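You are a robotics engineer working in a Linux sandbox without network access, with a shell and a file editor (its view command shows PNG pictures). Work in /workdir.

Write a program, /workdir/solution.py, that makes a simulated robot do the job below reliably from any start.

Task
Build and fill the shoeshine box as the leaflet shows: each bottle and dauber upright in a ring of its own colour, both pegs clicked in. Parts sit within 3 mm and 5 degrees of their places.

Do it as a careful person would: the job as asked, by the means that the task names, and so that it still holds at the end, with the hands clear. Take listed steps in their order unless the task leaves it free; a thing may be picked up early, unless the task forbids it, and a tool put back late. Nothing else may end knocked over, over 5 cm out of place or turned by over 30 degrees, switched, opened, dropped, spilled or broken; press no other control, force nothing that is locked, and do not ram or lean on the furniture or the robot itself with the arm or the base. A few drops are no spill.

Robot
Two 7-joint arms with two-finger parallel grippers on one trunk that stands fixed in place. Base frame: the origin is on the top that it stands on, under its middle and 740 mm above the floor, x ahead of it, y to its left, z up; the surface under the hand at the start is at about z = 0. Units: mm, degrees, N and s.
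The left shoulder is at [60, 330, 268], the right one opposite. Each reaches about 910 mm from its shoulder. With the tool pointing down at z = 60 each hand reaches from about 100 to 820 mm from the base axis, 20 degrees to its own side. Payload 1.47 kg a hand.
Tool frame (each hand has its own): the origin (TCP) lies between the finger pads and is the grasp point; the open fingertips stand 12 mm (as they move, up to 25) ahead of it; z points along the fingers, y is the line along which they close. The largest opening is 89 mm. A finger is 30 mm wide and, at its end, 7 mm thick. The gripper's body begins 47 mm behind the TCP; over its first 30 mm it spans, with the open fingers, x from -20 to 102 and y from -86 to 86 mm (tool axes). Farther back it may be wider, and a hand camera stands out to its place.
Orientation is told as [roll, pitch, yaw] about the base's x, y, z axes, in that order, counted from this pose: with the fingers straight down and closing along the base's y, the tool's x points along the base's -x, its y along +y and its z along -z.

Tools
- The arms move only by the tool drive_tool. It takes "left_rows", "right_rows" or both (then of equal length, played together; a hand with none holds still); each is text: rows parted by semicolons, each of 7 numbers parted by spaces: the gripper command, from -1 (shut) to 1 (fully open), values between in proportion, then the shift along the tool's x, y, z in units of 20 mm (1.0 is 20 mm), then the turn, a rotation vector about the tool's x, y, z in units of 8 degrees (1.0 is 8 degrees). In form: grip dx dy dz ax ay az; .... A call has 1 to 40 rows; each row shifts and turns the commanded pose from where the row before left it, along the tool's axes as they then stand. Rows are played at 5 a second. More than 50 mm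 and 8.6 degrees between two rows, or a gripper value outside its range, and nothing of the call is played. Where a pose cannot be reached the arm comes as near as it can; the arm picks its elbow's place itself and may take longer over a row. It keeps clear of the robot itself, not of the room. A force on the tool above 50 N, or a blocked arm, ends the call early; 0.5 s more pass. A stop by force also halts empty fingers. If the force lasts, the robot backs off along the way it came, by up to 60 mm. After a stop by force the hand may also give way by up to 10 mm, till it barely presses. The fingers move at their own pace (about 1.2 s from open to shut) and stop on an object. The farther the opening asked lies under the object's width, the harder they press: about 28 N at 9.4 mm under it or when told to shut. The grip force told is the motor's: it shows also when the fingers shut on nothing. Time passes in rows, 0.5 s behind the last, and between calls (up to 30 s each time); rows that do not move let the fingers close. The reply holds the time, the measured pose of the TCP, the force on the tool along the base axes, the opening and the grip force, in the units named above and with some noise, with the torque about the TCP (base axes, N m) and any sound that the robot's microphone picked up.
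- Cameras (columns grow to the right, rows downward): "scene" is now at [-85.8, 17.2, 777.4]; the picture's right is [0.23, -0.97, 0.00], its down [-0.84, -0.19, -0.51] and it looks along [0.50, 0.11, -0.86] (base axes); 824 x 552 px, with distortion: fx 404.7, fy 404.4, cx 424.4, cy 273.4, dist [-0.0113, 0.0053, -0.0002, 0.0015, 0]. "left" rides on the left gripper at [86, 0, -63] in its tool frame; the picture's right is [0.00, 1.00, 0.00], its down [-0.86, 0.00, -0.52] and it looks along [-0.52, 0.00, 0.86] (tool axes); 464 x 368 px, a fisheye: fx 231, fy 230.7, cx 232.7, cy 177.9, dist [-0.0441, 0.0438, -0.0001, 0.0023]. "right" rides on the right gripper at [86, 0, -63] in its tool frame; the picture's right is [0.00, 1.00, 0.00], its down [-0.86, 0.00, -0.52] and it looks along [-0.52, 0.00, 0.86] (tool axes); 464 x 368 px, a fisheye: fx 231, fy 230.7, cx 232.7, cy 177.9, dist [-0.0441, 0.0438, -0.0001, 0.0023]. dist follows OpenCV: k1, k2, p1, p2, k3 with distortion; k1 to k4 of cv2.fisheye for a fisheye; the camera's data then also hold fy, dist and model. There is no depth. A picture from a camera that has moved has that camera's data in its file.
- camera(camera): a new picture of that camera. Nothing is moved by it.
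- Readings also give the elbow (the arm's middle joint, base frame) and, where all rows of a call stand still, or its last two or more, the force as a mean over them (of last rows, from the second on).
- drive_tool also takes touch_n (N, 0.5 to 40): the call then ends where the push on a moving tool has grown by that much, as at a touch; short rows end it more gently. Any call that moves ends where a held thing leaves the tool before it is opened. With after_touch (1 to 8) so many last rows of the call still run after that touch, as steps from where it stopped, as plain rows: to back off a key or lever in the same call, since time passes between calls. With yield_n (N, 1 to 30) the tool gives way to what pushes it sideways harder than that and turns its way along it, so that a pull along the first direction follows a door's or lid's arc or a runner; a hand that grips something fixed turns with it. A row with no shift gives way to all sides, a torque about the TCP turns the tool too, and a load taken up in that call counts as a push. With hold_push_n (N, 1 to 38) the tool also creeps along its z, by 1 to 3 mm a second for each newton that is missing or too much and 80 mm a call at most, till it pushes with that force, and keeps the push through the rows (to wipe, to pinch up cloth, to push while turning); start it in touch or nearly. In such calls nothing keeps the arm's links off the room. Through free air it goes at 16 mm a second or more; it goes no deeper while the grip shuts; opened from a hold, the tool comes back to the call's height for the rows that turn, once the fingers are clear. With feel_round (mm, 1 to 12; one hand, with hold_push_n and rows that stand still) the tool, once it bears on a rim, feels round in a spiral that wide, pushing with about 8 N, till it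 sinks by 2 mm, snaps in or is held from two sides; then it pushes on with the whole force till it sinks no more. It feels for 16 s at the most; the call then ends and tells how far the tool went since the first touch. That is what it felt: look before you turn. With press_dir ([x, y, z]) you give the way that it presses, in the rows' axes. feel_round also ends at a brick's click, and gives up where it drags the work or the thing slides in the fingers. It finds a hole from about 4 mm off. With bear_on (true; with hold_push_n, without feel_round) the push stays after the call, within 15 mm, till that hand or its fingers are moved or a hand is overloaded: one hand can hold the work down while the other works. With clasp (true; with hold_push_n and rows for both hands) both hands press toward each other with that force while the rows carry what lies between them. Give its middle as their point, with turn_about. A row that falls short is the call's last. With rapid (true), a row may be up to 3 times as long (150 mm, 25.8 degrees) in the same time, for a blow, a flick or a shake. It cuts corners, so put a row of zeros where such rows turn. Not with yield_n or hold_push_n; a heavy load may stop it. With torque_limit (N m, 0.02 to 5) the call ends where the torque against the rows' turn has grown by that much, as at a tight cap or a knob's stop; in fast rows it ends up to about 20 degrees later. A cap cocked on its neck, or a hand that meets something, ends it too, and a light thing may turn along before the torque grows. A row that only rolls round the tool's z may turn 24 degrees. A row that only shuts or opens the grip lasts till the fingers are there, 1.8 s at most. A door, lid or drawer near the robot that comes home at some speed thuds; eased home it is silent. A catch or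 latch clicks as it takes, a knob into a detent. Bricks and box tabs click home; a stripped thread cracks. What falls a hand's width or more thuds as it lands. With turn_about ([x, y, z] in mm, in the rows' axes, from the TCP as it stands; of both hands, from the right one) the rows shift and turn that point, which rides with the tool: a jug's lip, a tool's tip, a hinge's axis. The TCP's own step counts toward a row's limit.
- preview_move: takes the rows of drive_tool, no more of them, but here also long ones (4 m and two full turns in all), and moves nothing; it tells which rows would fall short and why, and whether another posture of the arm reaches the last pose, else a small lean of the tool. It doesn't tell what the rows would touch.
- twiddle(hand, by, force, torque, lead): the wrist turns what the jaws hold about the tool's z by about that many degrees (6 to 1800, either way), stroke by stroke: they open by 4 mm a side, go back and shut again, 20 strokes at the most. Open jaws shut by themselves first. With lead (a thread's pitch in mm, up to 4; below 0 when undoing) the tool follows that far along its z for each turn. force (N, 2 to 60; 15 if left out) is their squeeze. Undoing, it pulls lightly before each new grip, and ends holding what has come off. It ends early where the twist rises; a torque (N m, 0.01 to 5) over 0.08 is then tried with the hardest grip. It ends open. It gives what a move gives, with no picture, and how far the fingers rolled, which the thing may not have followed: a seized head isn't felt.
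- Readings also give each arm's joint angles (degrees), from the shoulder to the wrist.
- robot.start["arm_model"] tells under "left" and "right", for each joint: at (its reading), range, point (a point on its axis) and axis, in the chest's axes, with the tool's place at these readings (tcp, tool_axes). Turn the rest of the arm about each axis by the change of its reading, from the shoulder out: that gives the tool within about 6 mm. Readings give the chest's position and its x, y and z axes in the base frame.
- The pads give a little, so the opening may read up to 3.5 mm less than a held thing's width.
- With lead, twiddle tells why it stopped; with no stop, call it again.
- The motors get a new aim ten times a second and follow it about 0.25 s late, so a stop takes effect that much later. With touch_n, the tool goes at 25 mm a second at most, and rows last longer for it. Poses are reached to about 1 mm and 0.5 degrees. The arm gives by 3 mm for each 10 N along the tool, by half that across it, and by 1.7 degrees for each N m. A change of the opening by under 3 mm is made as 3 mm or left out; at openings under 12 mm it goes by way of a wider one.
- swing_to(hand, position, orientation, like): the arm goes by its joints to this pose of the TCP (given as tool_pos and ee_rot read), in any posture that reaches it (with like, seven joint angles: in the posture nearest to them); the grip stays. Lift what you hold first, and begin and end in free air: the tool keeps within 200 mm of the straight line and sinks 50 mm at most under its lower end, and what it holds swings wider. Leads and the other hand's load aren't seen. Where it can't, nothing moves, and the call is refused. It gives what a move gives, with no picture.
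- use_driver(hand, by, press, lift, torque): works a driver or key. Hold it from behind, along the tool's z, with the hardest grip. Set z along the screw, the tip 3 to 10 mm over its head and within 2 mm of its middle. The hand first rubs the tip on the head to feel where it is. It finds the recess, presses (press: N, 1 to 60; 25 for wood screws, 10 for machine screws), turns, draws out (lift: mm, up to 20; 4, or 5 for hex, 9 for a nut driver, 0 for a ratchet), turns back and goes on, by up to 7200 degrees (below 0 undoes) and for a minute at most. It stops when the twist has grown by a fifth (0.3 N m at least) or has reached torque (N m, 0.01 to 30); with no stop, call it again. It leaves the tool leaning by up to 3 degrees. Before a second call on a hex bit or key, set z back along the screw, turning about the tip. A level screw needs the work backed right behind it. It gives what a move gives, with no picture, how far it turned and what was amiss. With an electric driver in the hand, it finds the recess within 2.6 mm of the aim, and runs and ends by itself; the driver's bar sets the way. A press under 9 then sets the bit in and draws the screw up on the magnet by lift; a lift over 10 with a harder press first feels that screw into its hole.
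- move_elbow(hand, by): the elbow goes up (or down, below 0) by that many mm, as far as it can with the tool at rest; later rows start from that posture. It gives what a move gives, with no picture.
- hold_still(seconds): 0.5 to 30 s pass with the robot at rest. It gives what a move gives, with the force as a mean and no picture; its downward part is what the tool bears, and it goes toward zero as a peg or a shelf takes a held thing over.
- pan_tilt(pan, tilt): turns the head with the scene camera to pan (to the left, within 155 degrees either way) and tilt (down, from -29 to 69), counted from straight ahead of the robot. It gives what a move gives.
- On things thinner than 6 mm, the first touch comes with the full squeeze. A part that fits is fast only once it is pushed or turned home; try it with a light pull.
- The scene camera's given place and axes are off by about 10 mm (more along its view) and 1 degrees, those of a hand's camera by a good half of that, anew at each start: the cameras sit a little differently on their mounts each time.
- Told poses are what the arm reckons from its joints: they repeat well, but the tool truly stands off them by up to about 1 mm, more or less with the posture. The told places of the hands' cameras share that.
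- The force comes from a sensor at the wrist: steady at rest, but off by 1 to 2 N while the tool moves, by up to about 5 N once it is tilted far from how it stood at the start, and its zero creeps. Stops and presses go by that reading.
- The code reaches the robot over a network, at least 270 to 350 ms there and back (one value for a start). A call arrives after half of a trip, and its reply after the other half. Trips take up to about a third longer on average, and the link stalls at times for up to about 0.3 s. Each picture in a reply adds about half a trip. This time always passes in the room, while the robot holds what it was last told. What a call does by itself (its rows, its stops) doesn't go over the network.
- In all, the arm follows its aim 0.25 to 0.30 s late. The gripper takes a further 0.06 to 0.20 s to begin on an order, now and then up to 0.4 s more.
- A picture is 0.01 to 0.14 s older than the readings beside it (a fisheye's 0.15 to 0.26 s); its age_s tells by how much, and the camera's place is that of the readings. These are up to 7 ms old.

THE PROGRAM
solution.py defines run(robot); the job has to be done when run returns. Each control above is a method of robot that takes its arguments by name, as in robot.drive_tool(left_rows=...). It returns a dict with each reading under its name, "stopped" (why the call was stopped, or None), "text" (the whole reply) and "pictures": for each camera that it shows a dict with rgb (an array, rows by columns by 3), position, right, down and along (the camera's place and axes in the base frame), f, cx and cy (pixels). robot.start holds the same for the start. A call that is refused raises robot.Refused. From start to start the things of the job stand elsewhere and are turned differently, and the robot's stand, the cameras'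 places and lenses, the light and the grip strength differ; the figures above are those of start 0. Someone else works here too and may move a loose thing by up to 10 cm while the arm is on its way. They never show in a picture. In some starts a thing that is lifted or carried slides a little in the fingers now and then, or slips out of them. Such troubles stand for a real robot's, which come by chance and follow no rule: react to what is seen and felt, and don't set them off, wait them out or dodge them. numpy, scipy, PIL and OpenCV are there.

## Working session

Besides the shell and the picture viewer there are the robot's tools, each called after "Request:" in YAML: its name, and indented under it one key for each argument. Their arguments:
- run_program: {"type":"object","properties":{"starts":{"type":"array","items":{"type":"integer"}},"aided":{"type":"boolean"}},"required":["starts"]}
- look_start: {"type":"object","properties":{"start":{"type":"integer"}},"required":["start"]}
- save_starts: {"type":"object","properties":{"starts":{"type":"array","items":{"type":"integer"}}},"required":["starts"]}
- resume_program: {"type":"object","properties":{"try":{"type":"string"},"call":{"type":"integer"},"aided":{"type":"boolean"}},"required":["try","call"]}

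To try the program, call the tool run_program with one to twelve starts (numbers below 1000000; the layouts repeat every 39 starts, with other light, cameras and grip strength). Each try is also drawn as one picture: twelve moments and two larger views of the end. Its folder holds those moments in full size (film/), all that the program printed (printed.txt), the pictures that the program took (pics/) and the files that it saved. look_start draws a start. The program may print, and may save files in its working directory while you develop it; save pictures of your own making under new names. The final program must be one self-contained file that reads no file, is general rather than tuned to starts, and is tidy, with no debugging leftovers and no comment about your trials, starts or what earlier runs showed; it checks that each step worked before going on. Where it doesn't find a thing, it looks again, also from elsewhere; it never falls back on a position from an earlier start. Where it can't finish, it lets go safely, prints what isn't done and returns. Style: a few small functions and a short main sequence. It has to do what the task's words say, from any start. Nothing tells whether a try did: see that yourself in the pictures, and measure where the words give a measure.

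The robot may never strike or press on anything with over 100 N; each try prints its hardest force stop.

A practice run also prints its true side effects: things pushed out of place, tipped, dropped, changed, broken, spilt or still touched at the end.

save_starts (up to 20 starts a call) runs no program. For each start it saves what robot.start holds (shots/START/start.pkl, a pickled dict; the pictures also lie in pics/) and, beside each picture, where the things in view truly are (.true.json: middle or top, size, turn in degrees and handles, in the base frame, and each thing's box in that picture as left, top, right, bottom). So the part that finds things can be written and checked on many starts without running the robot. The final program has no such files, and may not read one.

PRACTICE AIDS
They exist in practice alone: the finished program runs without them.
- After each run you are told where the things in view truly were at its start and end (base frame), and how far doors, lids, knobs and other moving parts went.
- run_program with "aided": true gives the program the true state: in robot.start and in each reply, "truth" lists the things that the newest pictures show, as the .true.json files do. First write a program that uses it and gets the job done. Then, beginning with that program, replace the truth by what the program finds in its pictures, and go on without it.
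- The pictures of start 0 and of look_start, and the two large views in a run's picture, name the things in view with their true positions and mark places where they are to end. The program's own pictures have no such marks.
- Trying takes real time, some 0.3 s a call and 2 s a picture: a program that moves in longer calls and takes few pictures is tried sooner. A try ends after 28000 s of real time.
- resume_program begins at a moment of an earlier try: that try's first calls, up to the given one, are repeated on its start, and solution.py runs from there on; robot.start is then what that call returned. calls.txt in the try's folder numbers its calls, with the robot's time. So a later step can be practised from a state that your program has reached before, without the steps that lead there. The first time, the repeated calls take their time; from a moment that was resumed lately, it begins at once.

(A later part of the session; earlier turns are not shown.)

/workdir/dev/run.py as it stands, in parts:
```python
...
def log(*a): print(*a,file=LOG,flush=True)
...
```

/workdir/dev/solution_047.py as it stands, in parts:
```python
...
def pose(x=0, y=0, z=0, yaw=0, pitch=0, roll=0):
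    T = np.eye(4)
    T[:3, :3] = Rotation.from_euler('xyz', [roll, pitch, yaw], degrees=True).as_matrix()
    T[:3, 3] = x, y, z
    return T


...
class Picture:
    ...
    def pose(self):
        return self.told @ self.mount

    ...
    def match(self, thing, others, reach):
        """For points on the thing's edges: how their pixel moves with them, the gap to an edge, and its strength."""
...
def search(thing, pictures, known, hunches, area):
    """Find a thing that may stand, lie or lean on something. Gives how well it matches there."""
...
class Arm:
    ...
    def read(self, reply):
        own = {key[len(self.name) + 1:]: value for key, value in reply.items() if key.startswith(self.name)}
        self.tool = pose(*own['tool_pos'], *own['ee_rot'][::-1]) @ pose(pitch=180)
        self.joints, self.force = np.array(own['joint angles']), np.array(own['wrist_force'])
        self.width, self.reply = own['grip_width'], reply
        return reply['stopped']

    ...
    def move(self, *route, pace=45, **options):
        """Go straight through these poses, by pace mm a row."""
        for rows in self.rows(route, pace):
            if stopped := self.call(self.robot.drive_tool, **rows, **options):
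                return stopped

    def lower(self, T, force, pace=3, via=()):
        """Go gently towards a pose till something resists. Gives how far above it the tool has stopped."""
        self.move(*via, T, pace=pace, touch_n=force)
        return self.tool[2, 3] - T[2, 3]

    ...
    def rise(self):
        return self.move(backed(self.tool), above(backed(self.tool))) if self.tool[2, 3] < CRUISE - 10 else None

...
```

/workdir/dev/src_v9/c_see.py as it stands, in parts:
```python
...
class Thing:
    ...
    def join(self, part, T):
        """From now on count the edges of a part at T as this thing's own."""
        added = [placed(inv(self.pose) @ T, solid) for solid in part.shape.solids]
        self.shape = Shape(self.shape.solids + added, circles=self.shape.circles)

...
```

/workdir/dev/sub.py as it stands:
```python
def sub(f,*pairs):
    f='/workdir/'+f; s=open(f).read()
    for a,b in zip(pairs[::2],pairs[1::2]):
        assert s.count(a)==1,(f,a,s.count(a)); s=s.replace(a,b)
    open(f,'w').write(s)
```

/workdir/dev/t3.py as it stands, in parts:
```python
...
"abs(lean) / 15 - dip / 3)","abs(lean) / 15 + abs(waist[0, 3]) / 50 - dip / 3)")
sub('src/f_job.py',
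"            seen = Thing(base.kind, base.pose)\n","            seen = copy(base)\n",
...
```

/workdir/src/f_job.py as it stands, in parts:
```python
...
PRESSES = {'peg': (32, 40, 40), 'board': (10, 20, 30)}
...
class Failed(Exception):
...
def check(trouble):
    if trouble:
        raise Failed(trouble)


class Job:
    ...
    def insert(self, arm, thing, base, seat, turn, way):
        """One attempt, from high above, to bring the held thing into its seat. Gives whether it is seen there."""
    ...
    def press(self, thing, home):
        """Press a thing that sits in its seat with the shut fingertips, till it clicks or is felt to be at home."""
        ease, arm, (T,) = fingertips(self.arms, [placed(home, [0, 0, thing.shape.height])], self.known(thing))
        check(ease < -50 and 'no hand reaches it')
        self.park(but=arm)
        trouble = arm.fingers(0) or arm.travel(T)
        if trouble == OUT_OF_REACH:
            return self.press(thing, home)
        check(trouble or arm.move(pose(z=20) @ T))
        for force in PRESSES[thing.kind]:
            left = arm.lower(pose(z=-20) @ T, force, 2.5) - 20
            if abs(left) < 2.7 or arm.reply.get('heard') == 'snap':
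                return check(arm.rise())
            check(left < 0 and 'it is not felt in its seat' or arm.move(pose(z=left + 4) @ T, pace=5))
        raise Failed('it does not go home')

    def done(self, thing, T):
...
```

Request:
run_program:
  starts: [347,349,356]
  aided: true

```text
start 347: the program ran to its end; ended at 930 s after 492 calls; force stops 0; side effects: none; picture: runs/048_start347/film.png
truly, at the start (base frame, mm): shoeshine frame middle [390.0, 15.0, 75.0], turned -175.0 degrees; side board middle [240.0, -240.0, 31.0], turned -90.0 degrees; side board middle [290.0, -240.0, 31.0], turned -90.0 degrees; cream bottle middle [265.0, 420.0, 44.0], turned -166.0 degrees; cream dauber middle [304.0, 167.0, 43.0], turned -48.0 degrees; cream bottle middle [170.0, 367.0, 44.0], turned 111.0 degrees; cream dauber middle [349.0, 546.0, 43.0], turned -3.0 degrees; cream bottle middle [262.0, 254.0, 44.0], turned -73.0 degrees; cream dauber middle [264.0, 316.0, 43.0], turned -173.0 degrees; cream bottle middle [140.0, 45.0, 44.0], turned -115.0 degrees; cream dauber middle [232.0, 166.0, 43.0], turned 14.0 degrees; hole plate middle [428.0, 336.0, 16.0], turned 82.0 degrees; top bar middle [369.0, -284.0, 19.0], turned -93.0 degrees; footrest middle [482.0, -201.0, 14.0], turned -89.0 degrees; lock peg middle [481.0, -458.0, 21.0], turned -25.0 degrees; lock peg middle [623.0, -346.0, 21.0], turned -19.0 degrees
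truly, at the end (base frame, mm): shoeshine frame middle [389.0, 17.0, 75.0], turned -175.0 degrees; side board middle [384.0, 85.0, 38.0], turned 5.0 degrees; side board middle [394.0, -51.0, 38.0], turned -175.0 degrees; cream bottle middle [300.0, 35.0, 57.0], turned 173.0 degrees; cream dauber middle [304.0, -26.0, 56.0], turned -28.0 degrees; cream bottle middle [357.0, 40.0, 57.0], turned 37.0 degrees; cream dauber middle [363.0, -21.0, 56.0], turned 51.0 degrees; cream bottle middle [416.0, 44.0, 57.0], turned -162.0 degrees; cream dauber middle [420.0, -16.0, 56.0], turned 147.0 degrees; cream bottle middle [474.0, 49.0, 57.0], turned 142.0 degrees; cream dauber middle [479.0, -12.0, 56.0], turned -101.0 degrees; hole plate middle [389.0, 16.0, 54.0], turned 5.0 degrees; top bar middle [389.0, 17.0, 146.0], turned -175.0 degrees; footrest middle [389.0, 16.0, 164.0], turned 5.0 degrees; lock peg middle [523.0, 28.0, 144.0], turned 24.0 degrees; lock peg middle [255.0, 6.0, 143.0], turned 47.0 degrees
bottle: stopped in row 5 (left hand): the held thing left the tool; the commanded pose is now the measured one
the box is built and filled

start 349: the program ran to its end; ended at 1298 s after 668 calls; force stops 0; side effects: none; picture: runs/048_start349/film.png
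truly, at the start (base frame, mm): shoeshine frame middle [302.0, 190.0, 75.0], turned -89.0 degrees; side board middle [240.0, -140.0, 31.0], turned -90.0 degrees; side board middle [290.0, -140.0, 31.0], turned -90.0 degrees; cream bottle middle [106.0, 646.0, 44.0], turned 42.0 degrees; cream dauber middle [165.0, 209.0, 43.0], turned 2.0 degrees; cream bottle middle [463.0, 249.0, 44.0], turned -107.0 degrees; cream dauber middle [149.0, 511.0, 43.0], turned 18.0 degrees; cream bottle middle [238.0, 580.0, 44.0], turned 155.0 degrees; cream dauber middle [224.0, 393.0, 43.0], turned 66.0 degrees; cream bottle middle [432.0, 311.0, 44.0], turned -58.0 degrees; cream dauber middle [300.0, 701.0, 43.0], turned 166.0 degrees; hole plate middle [412.0, 506.0, 16.0], turned -105.0 degrees; top bar middle [357.0, -195.0, 19.0], turned -81.0 degrees; footrest middle [605.0, -102.0, 14.0], turned -173.0 degrees; lock peg middle [401.0, -378.0, 21.0], turned -136.0 degrees; lock peg middle [447.0, 47.0, 21.0], turned -69.0 degrees
truly, at the end (base frame, mm): shoeshine frame middle [302.0, 190.0, 75.0], turned -88.0 degrees; side board middle [370.0, 192.0, 38.0], turned -88.0 degrees; side board middle [234.0, 189.0, 38.0], turned -88.0 degrees; cream bottle middle [326.0, 280.0, 57.0], turned -43.0 degrees; cream dauber middle [264.0, 278.0, 56.0], turned 34.0 degrees; cream bottle middle [329.0, 220.0, 57.0], turned -46.0 degrees; cream dauber middle [265.0, 218.0, 56.0], turned -56.0 degrees; cream bottle middle [330.0, 162.0, 57.0], turned 67.0 degrees; cream dauber middle [266.0, 161.0, 56.0], turned 157.0 degrees; cream bottle middle [332.0, 104.0, 57.0], turned 34.0 degrees; cream dauber middle [268.0, 104.0, 56.0], turned -163.0 degrees; hole plate middle [301.0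, 191.0, 54.0], turned -88.0 degrees; top bar middle [302.0, 191.0, 146.0], turned -88.0 degrees; footrest middle [301.0, 190.0, 164.0], turned -88.0 degrees; lock peg middle [306.0, 56.0, 143.0], turned -60.0 degrees; lock peg middle [299.0, 324.0, 143.0], turned -35.0 degrees
board: stopped in row 6 (right hand): the held thing left the tool; the commanded pose is now the measured one
plate: the fingers missed it
bottle: stopped (left hand): the held thing left the tool; the commanded pose is now the measured one
the box is built and filled

start 356: the program ran to its end; ended at 837 s after 442 calls; force stops 0; side effects: none; picture: runs/048_start356/film.png
truly, at the start (base frame, mm): shoeshine frame middle [311.0, -129.0, 75.0], turned -84.0 degrees; side board middle [240.0, -440.0, 31.0], turned -90.0 degrees; side board middle [290.0, -440.0, 31.0], turned -90.0 degrees; cream bottle middle [254.0, 129.0, 44.0], turned -110.0 degrees; cream dauber middle [198.0, 73.0, 43.0], turned 87.0 degrees; cream bottle middle [118.0, -119.0, 44.0], turned 53.0 degrees; cream dauber middle [217.0, 398.0, 43.0], turned 129.0 degrees; cream bottle middle [174.0, -18.0, 44.0], turned -79.0 degrees; cream dauber middle [291.0, 233.0, 43.0], turned -119.0 degrees; cream bottle middle [141.0, 249.0, 44.0], turned -12.0 degrees; cream dauber middle [102.0, 82.0, 43.0], turned -167.0 degrees; hole plate middle [487.0, 210.0, 16.0], turned 10.0 degrees; top bar middle [344.0, -482.0, 19.0], turned -94.0 degrees; footrest middle [530.0, -438.0, 14.0], turned 180.0 degrees; lock peg middle [529.0, -161.0, 21.0], turned -145.0 degrees; lock peg middle [527.0, -249.0, 21.0], turned -129.0 degrees
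truly, at the end (base frame, mm): shoeshine frame middle [311.0, -129.0, 75.0], turned -84.0 degrees; side board middle [378.0, -121.0, 38.0], turned 96.0 degrees; side board middle [244.0, -136.0, 38.0], turned 96.0 degrees; cream bottle middle [328.0, -41.0, 57.0], turned -148.0 degrees; cream dauber middle [266.0, -46.0, 56.0], turned 78.0 degrees; cream bottle middle [334.0, -98.0, 57.0], turned 15.0 degrees; cream dauber middle [273.0, -103.0, 56.0], turned 76.0 degrees; cream bottle middle [340.0, -156.0, 57.0], turned -103.0 degrees; cream dauber middle [279.0, -162.0, 56.0], turned -68.0 degrees; cream bottle middle [346.0, -214.0, 57.0], turned 114.0 degrees; cream dauber middle [285.0, -220.0, 56.0], turned -176.0 degrees; hole plate middle [310.0, -129.0, 54.0], turned -84.0 degrees; top bar middle [311.0, -129.0, 146.0], turned 96.0 degrees; footrest middle [310.0, -129.0, 164.0], turned -83.0 degrees; lock peg middle [325.0, -262.0, 143.0], turned -169.0 degrees; lock peg middle [297.0, 4.0, 143.0], turned -110.0 degrees
the box is built and filled
```

```bash
cd /workdir && grep -n -A8 "press lock\|press peg" runs/048_start347/log.txt | cut -c1-220; python3 - <<'E'
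import glob
for s,pics in ((347,(104,116,135,154,171)),(356,(464,539)),(349,(629,656)),(353,(533,))):
    fs=sorted(int(f.split('/')[-1].split('_')[0]) for f in glob.glob(f'/workdir/runs/047_start{s}/pics/*.json'))
    fs=[f for f in fs if f>0]
    L=[l.split() for l in open(f'/workdir/runs/047_start{s}/calls.txt')]
    L=[l for l in L if l and l[0].isdigit()]
    cams=[i for i,l in enumerate(L) if l[3]=='camera']
    print(s,len(fs),len(cams))
    for p in pics:
        i=cams[fs.index(p)]
        print('  pic',p,' | '.join(f'{l[0]} {l[1]} {l[3][:5]}' for l in L[i:i+14]))
E
```

```text
371:425 press peg 
372-   426 fingers 0 -> 0.0 
373-   432 r {'touch_n': 32} [524.9 29.0 195.6] F [-0.1 1.1 -0.6] M [-0.15, 0.02, -0.01] w 0.0 {'heard': 'snap'} stopped in row 15 (right hand): the force on the tool changed by as much as was asked; the commanded pose n
374-   432 lower 27.2
375-433 take right peg [622.6 -344.6 55.5] twist1 lean-0 w18
376-   439 fit1 peg [-0.3 -1.1 -0.1 0.0 0.0 0.0] q0.97 err[-0.7 0.3 -0.6] tilt0/0
377-   440 r {'touch_n': 5} [622.7 -345.0 55.1] F [0.4 0.6 -0.1] M [-0.09, 0.09, 0.01] w 33.9  
378-   440 lower -0.3
379-   441 fingers 0 -> 17.9 
--
403:457 press peg 
404-   458 fingers 0 -> 0.0 
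405-   465 r {'touch_n': 32} [256.5 6.2 187.8] F [-0.2 1.4 0.3] M [-0.14, 0.03, 0.01] w 0.0 {'heard': 'snap'} stopped in row 15 (right hand): the force on the tool changed by as much as was asked; the commanded pose now 
406-   465 lower 20.0
407-466 take right rest [486.3 -180.0 24.0] twist-108 lean0 w57
408-   472 fit1 rest [0.1 -0.6 0.1 0.0 -0.0 -0.1] q0.94 err[1.0 0.3 -0.2] 0.1
409-   473 r {'touch_n': 5} [485.6 -180.4 24.4] F [0.0 0.4 -0.4] M [-0.07, 0.03, 0.01] w 73.3  
410-   473 lower 0.2
411-   474 fingers 0 -> 57.3 
347 159 159
  pic 104 82 157.7 camer | 83 161.8 drive | 84 163.4 drive | 85 165.5 drive | 86 166.9 drive | 87 169.2 swing | 88 169.5 previ | 89 171.1 drive | 90 171.4 camer | 91 176.3 drive | 92 176.6 camer | 93 183.4 drive | 94 189.1 drive | 95 190.9 drive
  pic 116 92 176.6 camer | 93 183.4 drive | 94 189.1 drive | 95 190.9 drive | 96 192.2 drive | 97 197.7 drive | 98 201.6 drive | 99 205.4 drive | 100 207.1 drive | 101 208.9 drive | 102 210.4 drive | 103 211.5 swing | 104 211.8 previ | 105 213.3 drive
  pic 135 108 218.8 camer | 109 225.2 drive | 110 230.8 drive | 111 232.7 drive | 112 234.2 drive | 113 239.7 drive | 114 243.4 drive | 115 247.2 drive | 116 248.9 drive | 117 250.6 drive | 118 252.0 drive | 119 253.1 swing | 120 253.4 previ | 121 254.8 drive
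  pic 154 124 260.0 camer | 125 266.5 drive | 126 272.2 drive | 127 273.8 drive | 128 275.4 drive | 129 280.9 drive | 130 284.3 drive | 131 288.2 drive | 132 289.8 drive | 133 292.4 drive | 134 293.9 drive | 135 296.5 swing | 136 296.8 previ | 137 298.2 drive
  pic 171 138 298.5 camer | 139 300.9 drive | 140 306.5 drive | 141 308.0 drive | 142 310.0 drive | 143 311.6 drive | 144 315.6 swing | 145 317.7 swing | 146 318.0 previ | 147 320.0 drive | 148 322.5 swing | 149 323.6 drive | 150 323.8 camer | 151 326.0 swing
356 104 104
  pic 464 413 790.7 camer | 414 796.2 drive | 415 799.0 drive | 416 801.1 drive | 417 802.8 swing | 418 804.1 swing | 419 804.5 previ | 420 806.5 drive | 421 808.2 swing | 422 810.3 drive | 423 810.6 camer | 424 813.5 swing | 425 815.4 drive | 426 815.8 camer
  pic 539 485 946.2 camer | 486 951.2 drive | 487 954.1 drive | 488 956.5 drive | 489 959.1 swing | 490 961.2 swing | 491 961.5 previ | 492 962.8 drive | 493 964.5 swing | 494 965.5 drive | 495 965.9 camer | 496 968.8 swing | 497 970.6 drive | 498 971.0 camer
349 130 130
  pic 629 573 1108.2 camer | 574 1113.0 drive | 575 1114.8 drive | 576 1116.7 drive | 577 1118.5 drive | 578 1120.5 drive | 579 1122.4 drive | 580 1124.3 drive | 581 1126.2 drive | 582 1128.2 drive | 583 1130.1 drive | 584 1132.0 drive | 585 1134.0 drive | 586 1136.1 drive
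  pic 656 600 1162.8 camer | 601 1167.2 drive | 602 1169.0 drive | 603 1170.9 drive | 604 1172.8 drive | 605 1174.7 drive | 606 1176.5 drive | 607 1178.5 drive | 608 1180.4 drive | 609 1182.3 drive | 610 1184.1 drive | 611 1186.1 drive | 612 1188.1 drive | 613 1190.0 drive
353 104 104
  pic 533 481 922.0 camer | 482 926.9 drive | 483 929.0 drive | 484 932.1 swing | 485 933.5 swing | 486 933.8 previ | 487 935.1 drive | 488 936.9 swing | 489 939.0 drive | 490 939.2 camer | 491 942.2 swing | 492 944.1 drive | 493 944.4 camer | 494 947.2 swing
```

```bash
cd /workdir && cat > solution.py <<'E'
def run(robot):
    s = robot.start
    print(s['stopped'], {k: v for k, v in s.items() if k.startswith('right') and 'joint' not in k or k == 'heard'})
    r = robot.camera(camera='right')
    q = robot.camera(camera='scene')
    seen = set()
    for t in r.get('truth', []) + q.get('truth', []):
        key = (t['name'], tuple(t['centre']))
        if key not in seen and not t['name'].startswith('cream'):
            seen.add(key)
            print(t['name'], t['centre'], t['yaw'], t['tilt'], t['foot_top_z'])
E
```

```text
(no output)
```

Request:
resume_program:
  try: "047_start347"
  call: 97
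  aided: true

```text
start 347: the program ran to its end; ended at 199 s after 2 calls; force stops 0; side effects: shine side is still touched; picture: runs/049_start347/film.png
truly, at the start (base frame, mm): shoeshine frame middle [390.0, 15.0, 75.0], turned -175.0 degrees; side board middle [240.0, -240.0, 31.0], turned -90.0 degrees; side board middle [290.0, -240.0, 31.0], turned -90.0 degrees; cream bottle middle [265.0, 420.0, 44.0], turned -166.0 degrees; cream dauber middle [304.0, 167.0, 43.0], turned -48.0 degrees; cream bottle middle [170.0, 367.0, 44.0], turned 111.0 degrees; cream dauber middle [349.0, 546.0, 43.0], turned -3.0 degrees; cream bottle middle [262.0, 254.0, 44.0], turned -73.0 degrees; cream dauber middle [264.0, 316.0, 43.0], turned -173.0 degrees; cream bottle middle [140.0, 45.0, 44.0], turned -115.0 degrees; cream dauber middle [232.0, 166.0, 43.0], turned 14.0 degrees; hole plate middle [428.0, 336.0, 16.0], turned 82.0 degrees; top bar middle [369.0, -284.0, 19.0], turned -93.0 degrees; footrest middle [482.0, -201.0, 14.0], turned -89.0 degrees; lock peg middle [481.0, -458.0, 21.0], turned -25.0 degrees; lock peg middle [623.0, -346.0, 21.0], turned -19.0 degrees
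truly, at the end (base frame, mm): shoeshine frame middle [389.0, 15.0, 75.0], turned -175.0 degrees; side board middle [383.0, 83.0, 82.0], turned 5.0 degrees; side board middle [395.0, -53.0, 38.0], turned -175.0 degrees; cream bottle middle [265.0, 420.0, 44.0], turned -166.0 degrees; cream dauber middle [304.0, 167.0, 43.0], turned -48.0 degrees; cream bottle middle [170.0, 367.0, 44.0], turned 111.0 degrees; cream dauber middle [349.0, 546.0, 43.0], turned -3.0 degrees; cream bottle middle [262.0, 254.0, 44.0], turned -73.0 degrees; cream dauber middle [264.0, 316.0, 43.0], turned -173.0 degrees; cream bottle middle [140.0, 45.0, 44.0], turned -115.0 degrees; cream dauber middle [232.0, 166.0, 43.0], turned 14.0 degrees; hole plate middle [428.0, 336.0, 16.0], turned 82.0 degrees; top bar middle [369.0, -284.0, 19.0], turned -93.0 degrees; footrest middle [482.0, -201.0, 14.0], turned -89.0 degrees; lock peg middle [481.0, -458.0, 21.0], turned -25.0 degrees; lock peg middle [623.0, -346.0, 21.0], turned -19.0 degrees
None {'right_tool_pos': [378.7, 83.3, 109.0], 'right_ee_rot': [0.4, 29.2, -174.5], 'right_wrist_force': [2.9, -2.6, 3.4], 'right_mean force': [2.83, -2.41, 3.33], 'right_moment': [-0.13, 0.32, 0.1], 'right_grip_width': 8.2, 'right_grip_force': 28.3, 'right_elbow': [114.2, -230.0, 543.0]}
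shoeshine frame [389.0, 15.0, 75.0] -175.0 0 [0.0, 150.0]
side board [383.0, 83.0, 82.0] 5.0 2 [53.0, 111.0]
side board [395.0, -53.0, 38.0] -175.0 0 [13.0, 63.0]
hole plate [428.0, 336.0, 16.0] 82.0 0 [0.0, 32.0]
top bar [369.0, -284.0, 19.0] -93.0 0 [0.0, 38.0]
footrest [482.0, -201.0, 14.0] -89.0 0 [0.0, 27.0]
lock peg [481.0, -458.0, 21.0] -25.0 0 [0.0, 41.0]
lock peg [623.0, -346.0, 21.0] -19.0 0 [0.0, 41.0]
```

Request:
resume_program:
  try: "047_start356"
  call: 486
  aided: true

```text
start 356: the program ran to its end; ended at 952 s after 2 calls; force stops 0; side effects: none; picture: runs/050_start356/film.png
truly, at the start (base frame, mm): shoeshine frame middle [311.0, -129.0, 75.0], turned -84.0 degrees; side board middle [240.0, -440.0, 31.0], turned -90.0 degrees; side board middle [290.0, -440.0, 31.0], turned -90.0 degrees; cream bottle middle [254.0, 129.0, 44.0], turned -110.0 degrees; cream dauber middle [198.0, 73.0, 43.0], turned 87.0 degrees; cream bottle middle [118.0, -119.0, 44.0], turned 53.0 degrees; cream dauber middle [217.0, 398.0, 43.0], turned 129.0 degrees; cream bottle middle [174.0, -18.0, 44.0], turned -79.0 degrees; cream dauber middle [291.0, 233.0, 43.0], turned -119.0 degrees; cream bottle middle [141.0, 249.0, 44.0], turned -12.0 degrees; cream dauber middle [102.0, 82.0, 43.0], turned -167.0 degrees; hole plate middle [487.0, 210.0, 16.0], turned 10.0 degrees; top bar middle [344.0, -482.0, 19.0], turned -94.0 degrees; footrest middle [530.0, -438.0, 14.0], turned 180.0 degrees; lock peg middle [529.0, -161.0, 21.0], turned -145.0 degrees; lock peg middle [527.0, -249.0, 21.0], turned -129.0 degrees
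truly, at the end (base frame, mm): shoeshine frame middle [312.0, -128.0, 75.0], turned -84.0 degrees; side board middle [379.0, -122.0, 38.0], turned 96.0 degrees; side board middle [244.0, -136.0, 38.0], turned 96.0 degrees; cream bottle middle [329.0, -39.0, 57.0], turned -149.0 degrees; cream dauber middle [268.0, -45.0, 56.0], turned 78.0 degrees; cream bottle middle [335.0, -95.0, 57.0], turned 14.0 degrees; cream dauber middle [272.0, -102.0, 56.0], turned -135.0 degrees; cream bottle middle [341.0, -152.0, 57.0], turned -88.0 degrees; cream dauber middle [279.0, -160.0, 56.0], turned -68.0 degrees; cream bottle middle [347.0, -211.0, 57.0], turned 114.0 degrees; cream dauber middle [286.0, -218.0, 56.0], turned -176.0 degrees; hole plate middle [311.0, -128.0, 54.0], turned -84.0 degrees; top bar middle [312.0, -128.0, 146.0], turned 96.0 degrees; footrest middle [596.0, -394.0, 14.0], turned 177.0 degrees; lock peg middle [326.0, -261.0, 143.0], turned -170.0 degrees; lock peg middle [298.0, 5.0, 143.0], turned -109.0 degrees
stopped in row 20 (right hand): the force on the tool changed by as much as was asked; the commanded pose now lies on the row's line, as far along as the tool got {'right_tool_pos': [616.8, -399.9, 37.8], 'right_ee_rot': [0.2, 0.0, 176.6], 'right_wrist_force': [-0.7, 0.2, 0.7], 'right_moment': [-0.02, -0.11, -0.01], 'right_grip_width': 72.8, 'right_grip_force': 0.0, 'right_elbow': [258.0, -353.9, 489.1]}
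shoeshine frame [312.0, -128.0, 75.0] -84.0 0 [0.0, 150.0]
side board [379.0, -122.0, 38.0] 96.0 0 [13.0, 63.0]
side board [244.0, -136.0, 38.0] 96.0 0 [13.0, 63.0]
hole plate [311.0, -128.0, 54.0] -84.0 0 [38.0, 70.0]
top bar [312.0, -128.0, 146.0] 96.0 0 [127.0, 165.0]
footrest [596.0, -394.0, 14.0] 177.0 0 [0.0, 27.0]
lock peg [326.0, -261.0, 143.0] -170.0 0 [122.0, 163.0]
lock peg [298.0, 5.0, 143.0] -109.0 0 [122.0, 163.0]
```

```bash
cd /workdir && cp dev/solution_047.py solution.py && python3 - <<'E'
import glob,re
rows=[]
for f in sorted(glob.glob('/workdir/runs/04[0-8]_*/log.txt')):
    L=open(f).read().split('\n')
    for i,l in enumerate(L):
        if re.match(r'\d+ press peg',l):
            seq=[]
            for j in range(i+1,len(L)):
                if not L[j].startswith('  '): break
                m=re.search(r"touch_n': (\d+)",L[j])
                if m: seq.append('%s:%s%s%s'%(m.group(1),round(float(L[j+1].split()[-1])-20,1),'S' if 'snap' in L[j] else '','!' if 'as much as' not in L[j] else ''))
            rows.append((f.split('/')[-2],seq))
from collections import Counter
print(len(rows),Counter(len(s) for _,s in rows))
print(' '.join(r[4:].replace('start','')+'='+','.join(s) for r,s in rows))
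E
```

```text
84 Counter({1: 71, 2: 11, 3: 2})
239=32:-0.5S 239=32:-0.5S 240=32:-1.3S 247=32:-1.5S 247=32:-0.2S 250=32:-1.5S 250=32:-0.4S 253=32:-0.5S 253=32:-1.6S 257=32:11.4,40:0.1S 257=32:-1.3S 260=32:-0.4S 260=32:-1.3S 264=32:8.5,40:-0.7S 264=32:-1.2S 267=32:8.6,40:-1.7S! 267=32:-0.7S 268=32:-1.1S 268=32:8.7,40:8.4,40:-0.2S 269=32:-0.8S! 269=32:-0.4S 271=32:-0.7S 271=32:9.9,40:0.4S! 272=32:0.1S 272=32:-0.2S 273=32:-0.6S 273=32:-1.7S 275=32:7.8,40:-2.0S! 276=32:-1.0S 276=32:-2.3S! 317=32:-2.0S 317=32:-1.0S 324=32:-0.9S 324=32:-1.3S 325=32:-0.9S 325=32:-1.3S! 326=32:0.0S 326=32:0.3S 327=32:-1.4S 327=32:-0.9S 328=32:-1.7S 328=32:-1.4 329=32:-0.5S 329=32:-0.8S 330=32:7.9,40:-1.4S! 330=32:-0.2S 331=32:0.6S 331=32:1.3S 332=32:-1.1S 332=32:-0.3S 333=32:8.7,40:-0.8S! 333=32:0.3S 334=32:-0.7S 334=32:-1.3S 335=32:-0.4S 335=32:-0.6S 336=32:-0.4S 336=32:-0.9S 337=32:9.1,40:-0.2S 337=32:0.0S 338=32:6.8,40:-1.7S! 338=32:-0.6S 339=32:-0.9S 339=32:-0.5S 340=32:-1.2S 340=32:-0.8S 341=32:-0.8S 341=32:9.2,40:-0.5S! 342=32:-0.4S 342=32:-1.3S 343=32:-1.1S! 343=32:-1.1S 344=32:-0.6S 344=32:-0.8S 345=32:-1.5S 345=32:-1.0S 346=32:-0.9S 346=32:9.2,40:7.5,40:0.7S 347=32:7.2S 347=32:0.0S 349=32:-0.5S 349=32:10.6,40:-0.8S 356=32:-1.3S 356=32:-0.9S
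```

```bash
cd /workdir && grep -n "snap" runs/045_start328/log.txt | cut -c1-170; python3 - <<'E'
import sys; sys.path.insert(0,'dev')
from sub import sub
sub('src/f_job.py', """        for force in PRESSES[thing.kind]:
            left = arm.lower(pose(z=-20) @ T, force, 2.5) - 20
            if abs(left) < 2.7 or arm.reply.get('heard') == 'snap':
                return check(arm.rise())
            check(left < 0 and 'it is not felt in its seat' or arm.move(pose(z=left + 4) @ T, pace=5))
        raise Failed('it does not go home')
""", """        clicked = False
        for force in PRESSES[thing.kind]:
            left = arm.lower(pose(z=-20) @ T, force, 2.5) - 20
            clicked |= arm.reply.get('heard') == 'snap'
            if left < 2.7:
                break
            check(arm.move(pose(z=left + 4) @ T, pace=5))
        check(not clicked and abs(left) > 2.7 and 'it is not felt at home' or arm.rise())
""")
sub('src/f_job.py', "with the shut fingertips, till it clicks or is felt to be at home.", "with the shut fingertips till it is at home, as felt or as its click tells.")
E
dev/build.sh clean && cp solution.py dev/solution_051.py && diff dev/solution_047.py solution.py; awk 'length>130' solution.py | wc -l; python3 -m pyflakes solution.py 2>&1 | head -3
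```

```text
571:   394 r {'touch_n': 32} [218.6 -59.9 187.4] F [-0.2 -0.4 -0.3] M [0.04, -0.04, 0.01] w 0.0 {'heard': 'snap'} stopped in row 16 (right hand): the force on the tool ch
613:   487 r {'touch_n': 6} [241.9 206.3 182.4] F [2.5 -1.4 8.8] M [0.08, -0.11, -0.06] w 17.5 {'heard': 'snap'} 
1280 solution.py
1184c1184
<         """Press a thing that sits in its seat with the shut fingertips, till it clicks or is felt to be at home."""
---
>         """Press a thing that sits in its seat with the shut fingertips till it is at home, as felt or as its click tells."""
1191a1192
>         clicked = False
1194,1197c1195,1199
<             if abs(left) < 2.7 or arm.reply.get('heard') == 'snap':
<                 return check(arm.rise())
<             check(left < 0 and 'it is not felt in its seat' or arm.move(pose(z=left + 4) @ T, pace=5))
<         raise Failed('it does not go home')
---
>             clicked |= arm.reply.get('heard') == 'snap'
>             if left < 2.7:
>                 break
>             check(arm.move(pose(z=left + 4) @ T, pace=5))
>         check(not clicked and abs(left) > 2.7 and 'it is not felt at home' or arm.rise())
0
python3.13: No module named pyflakes
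```

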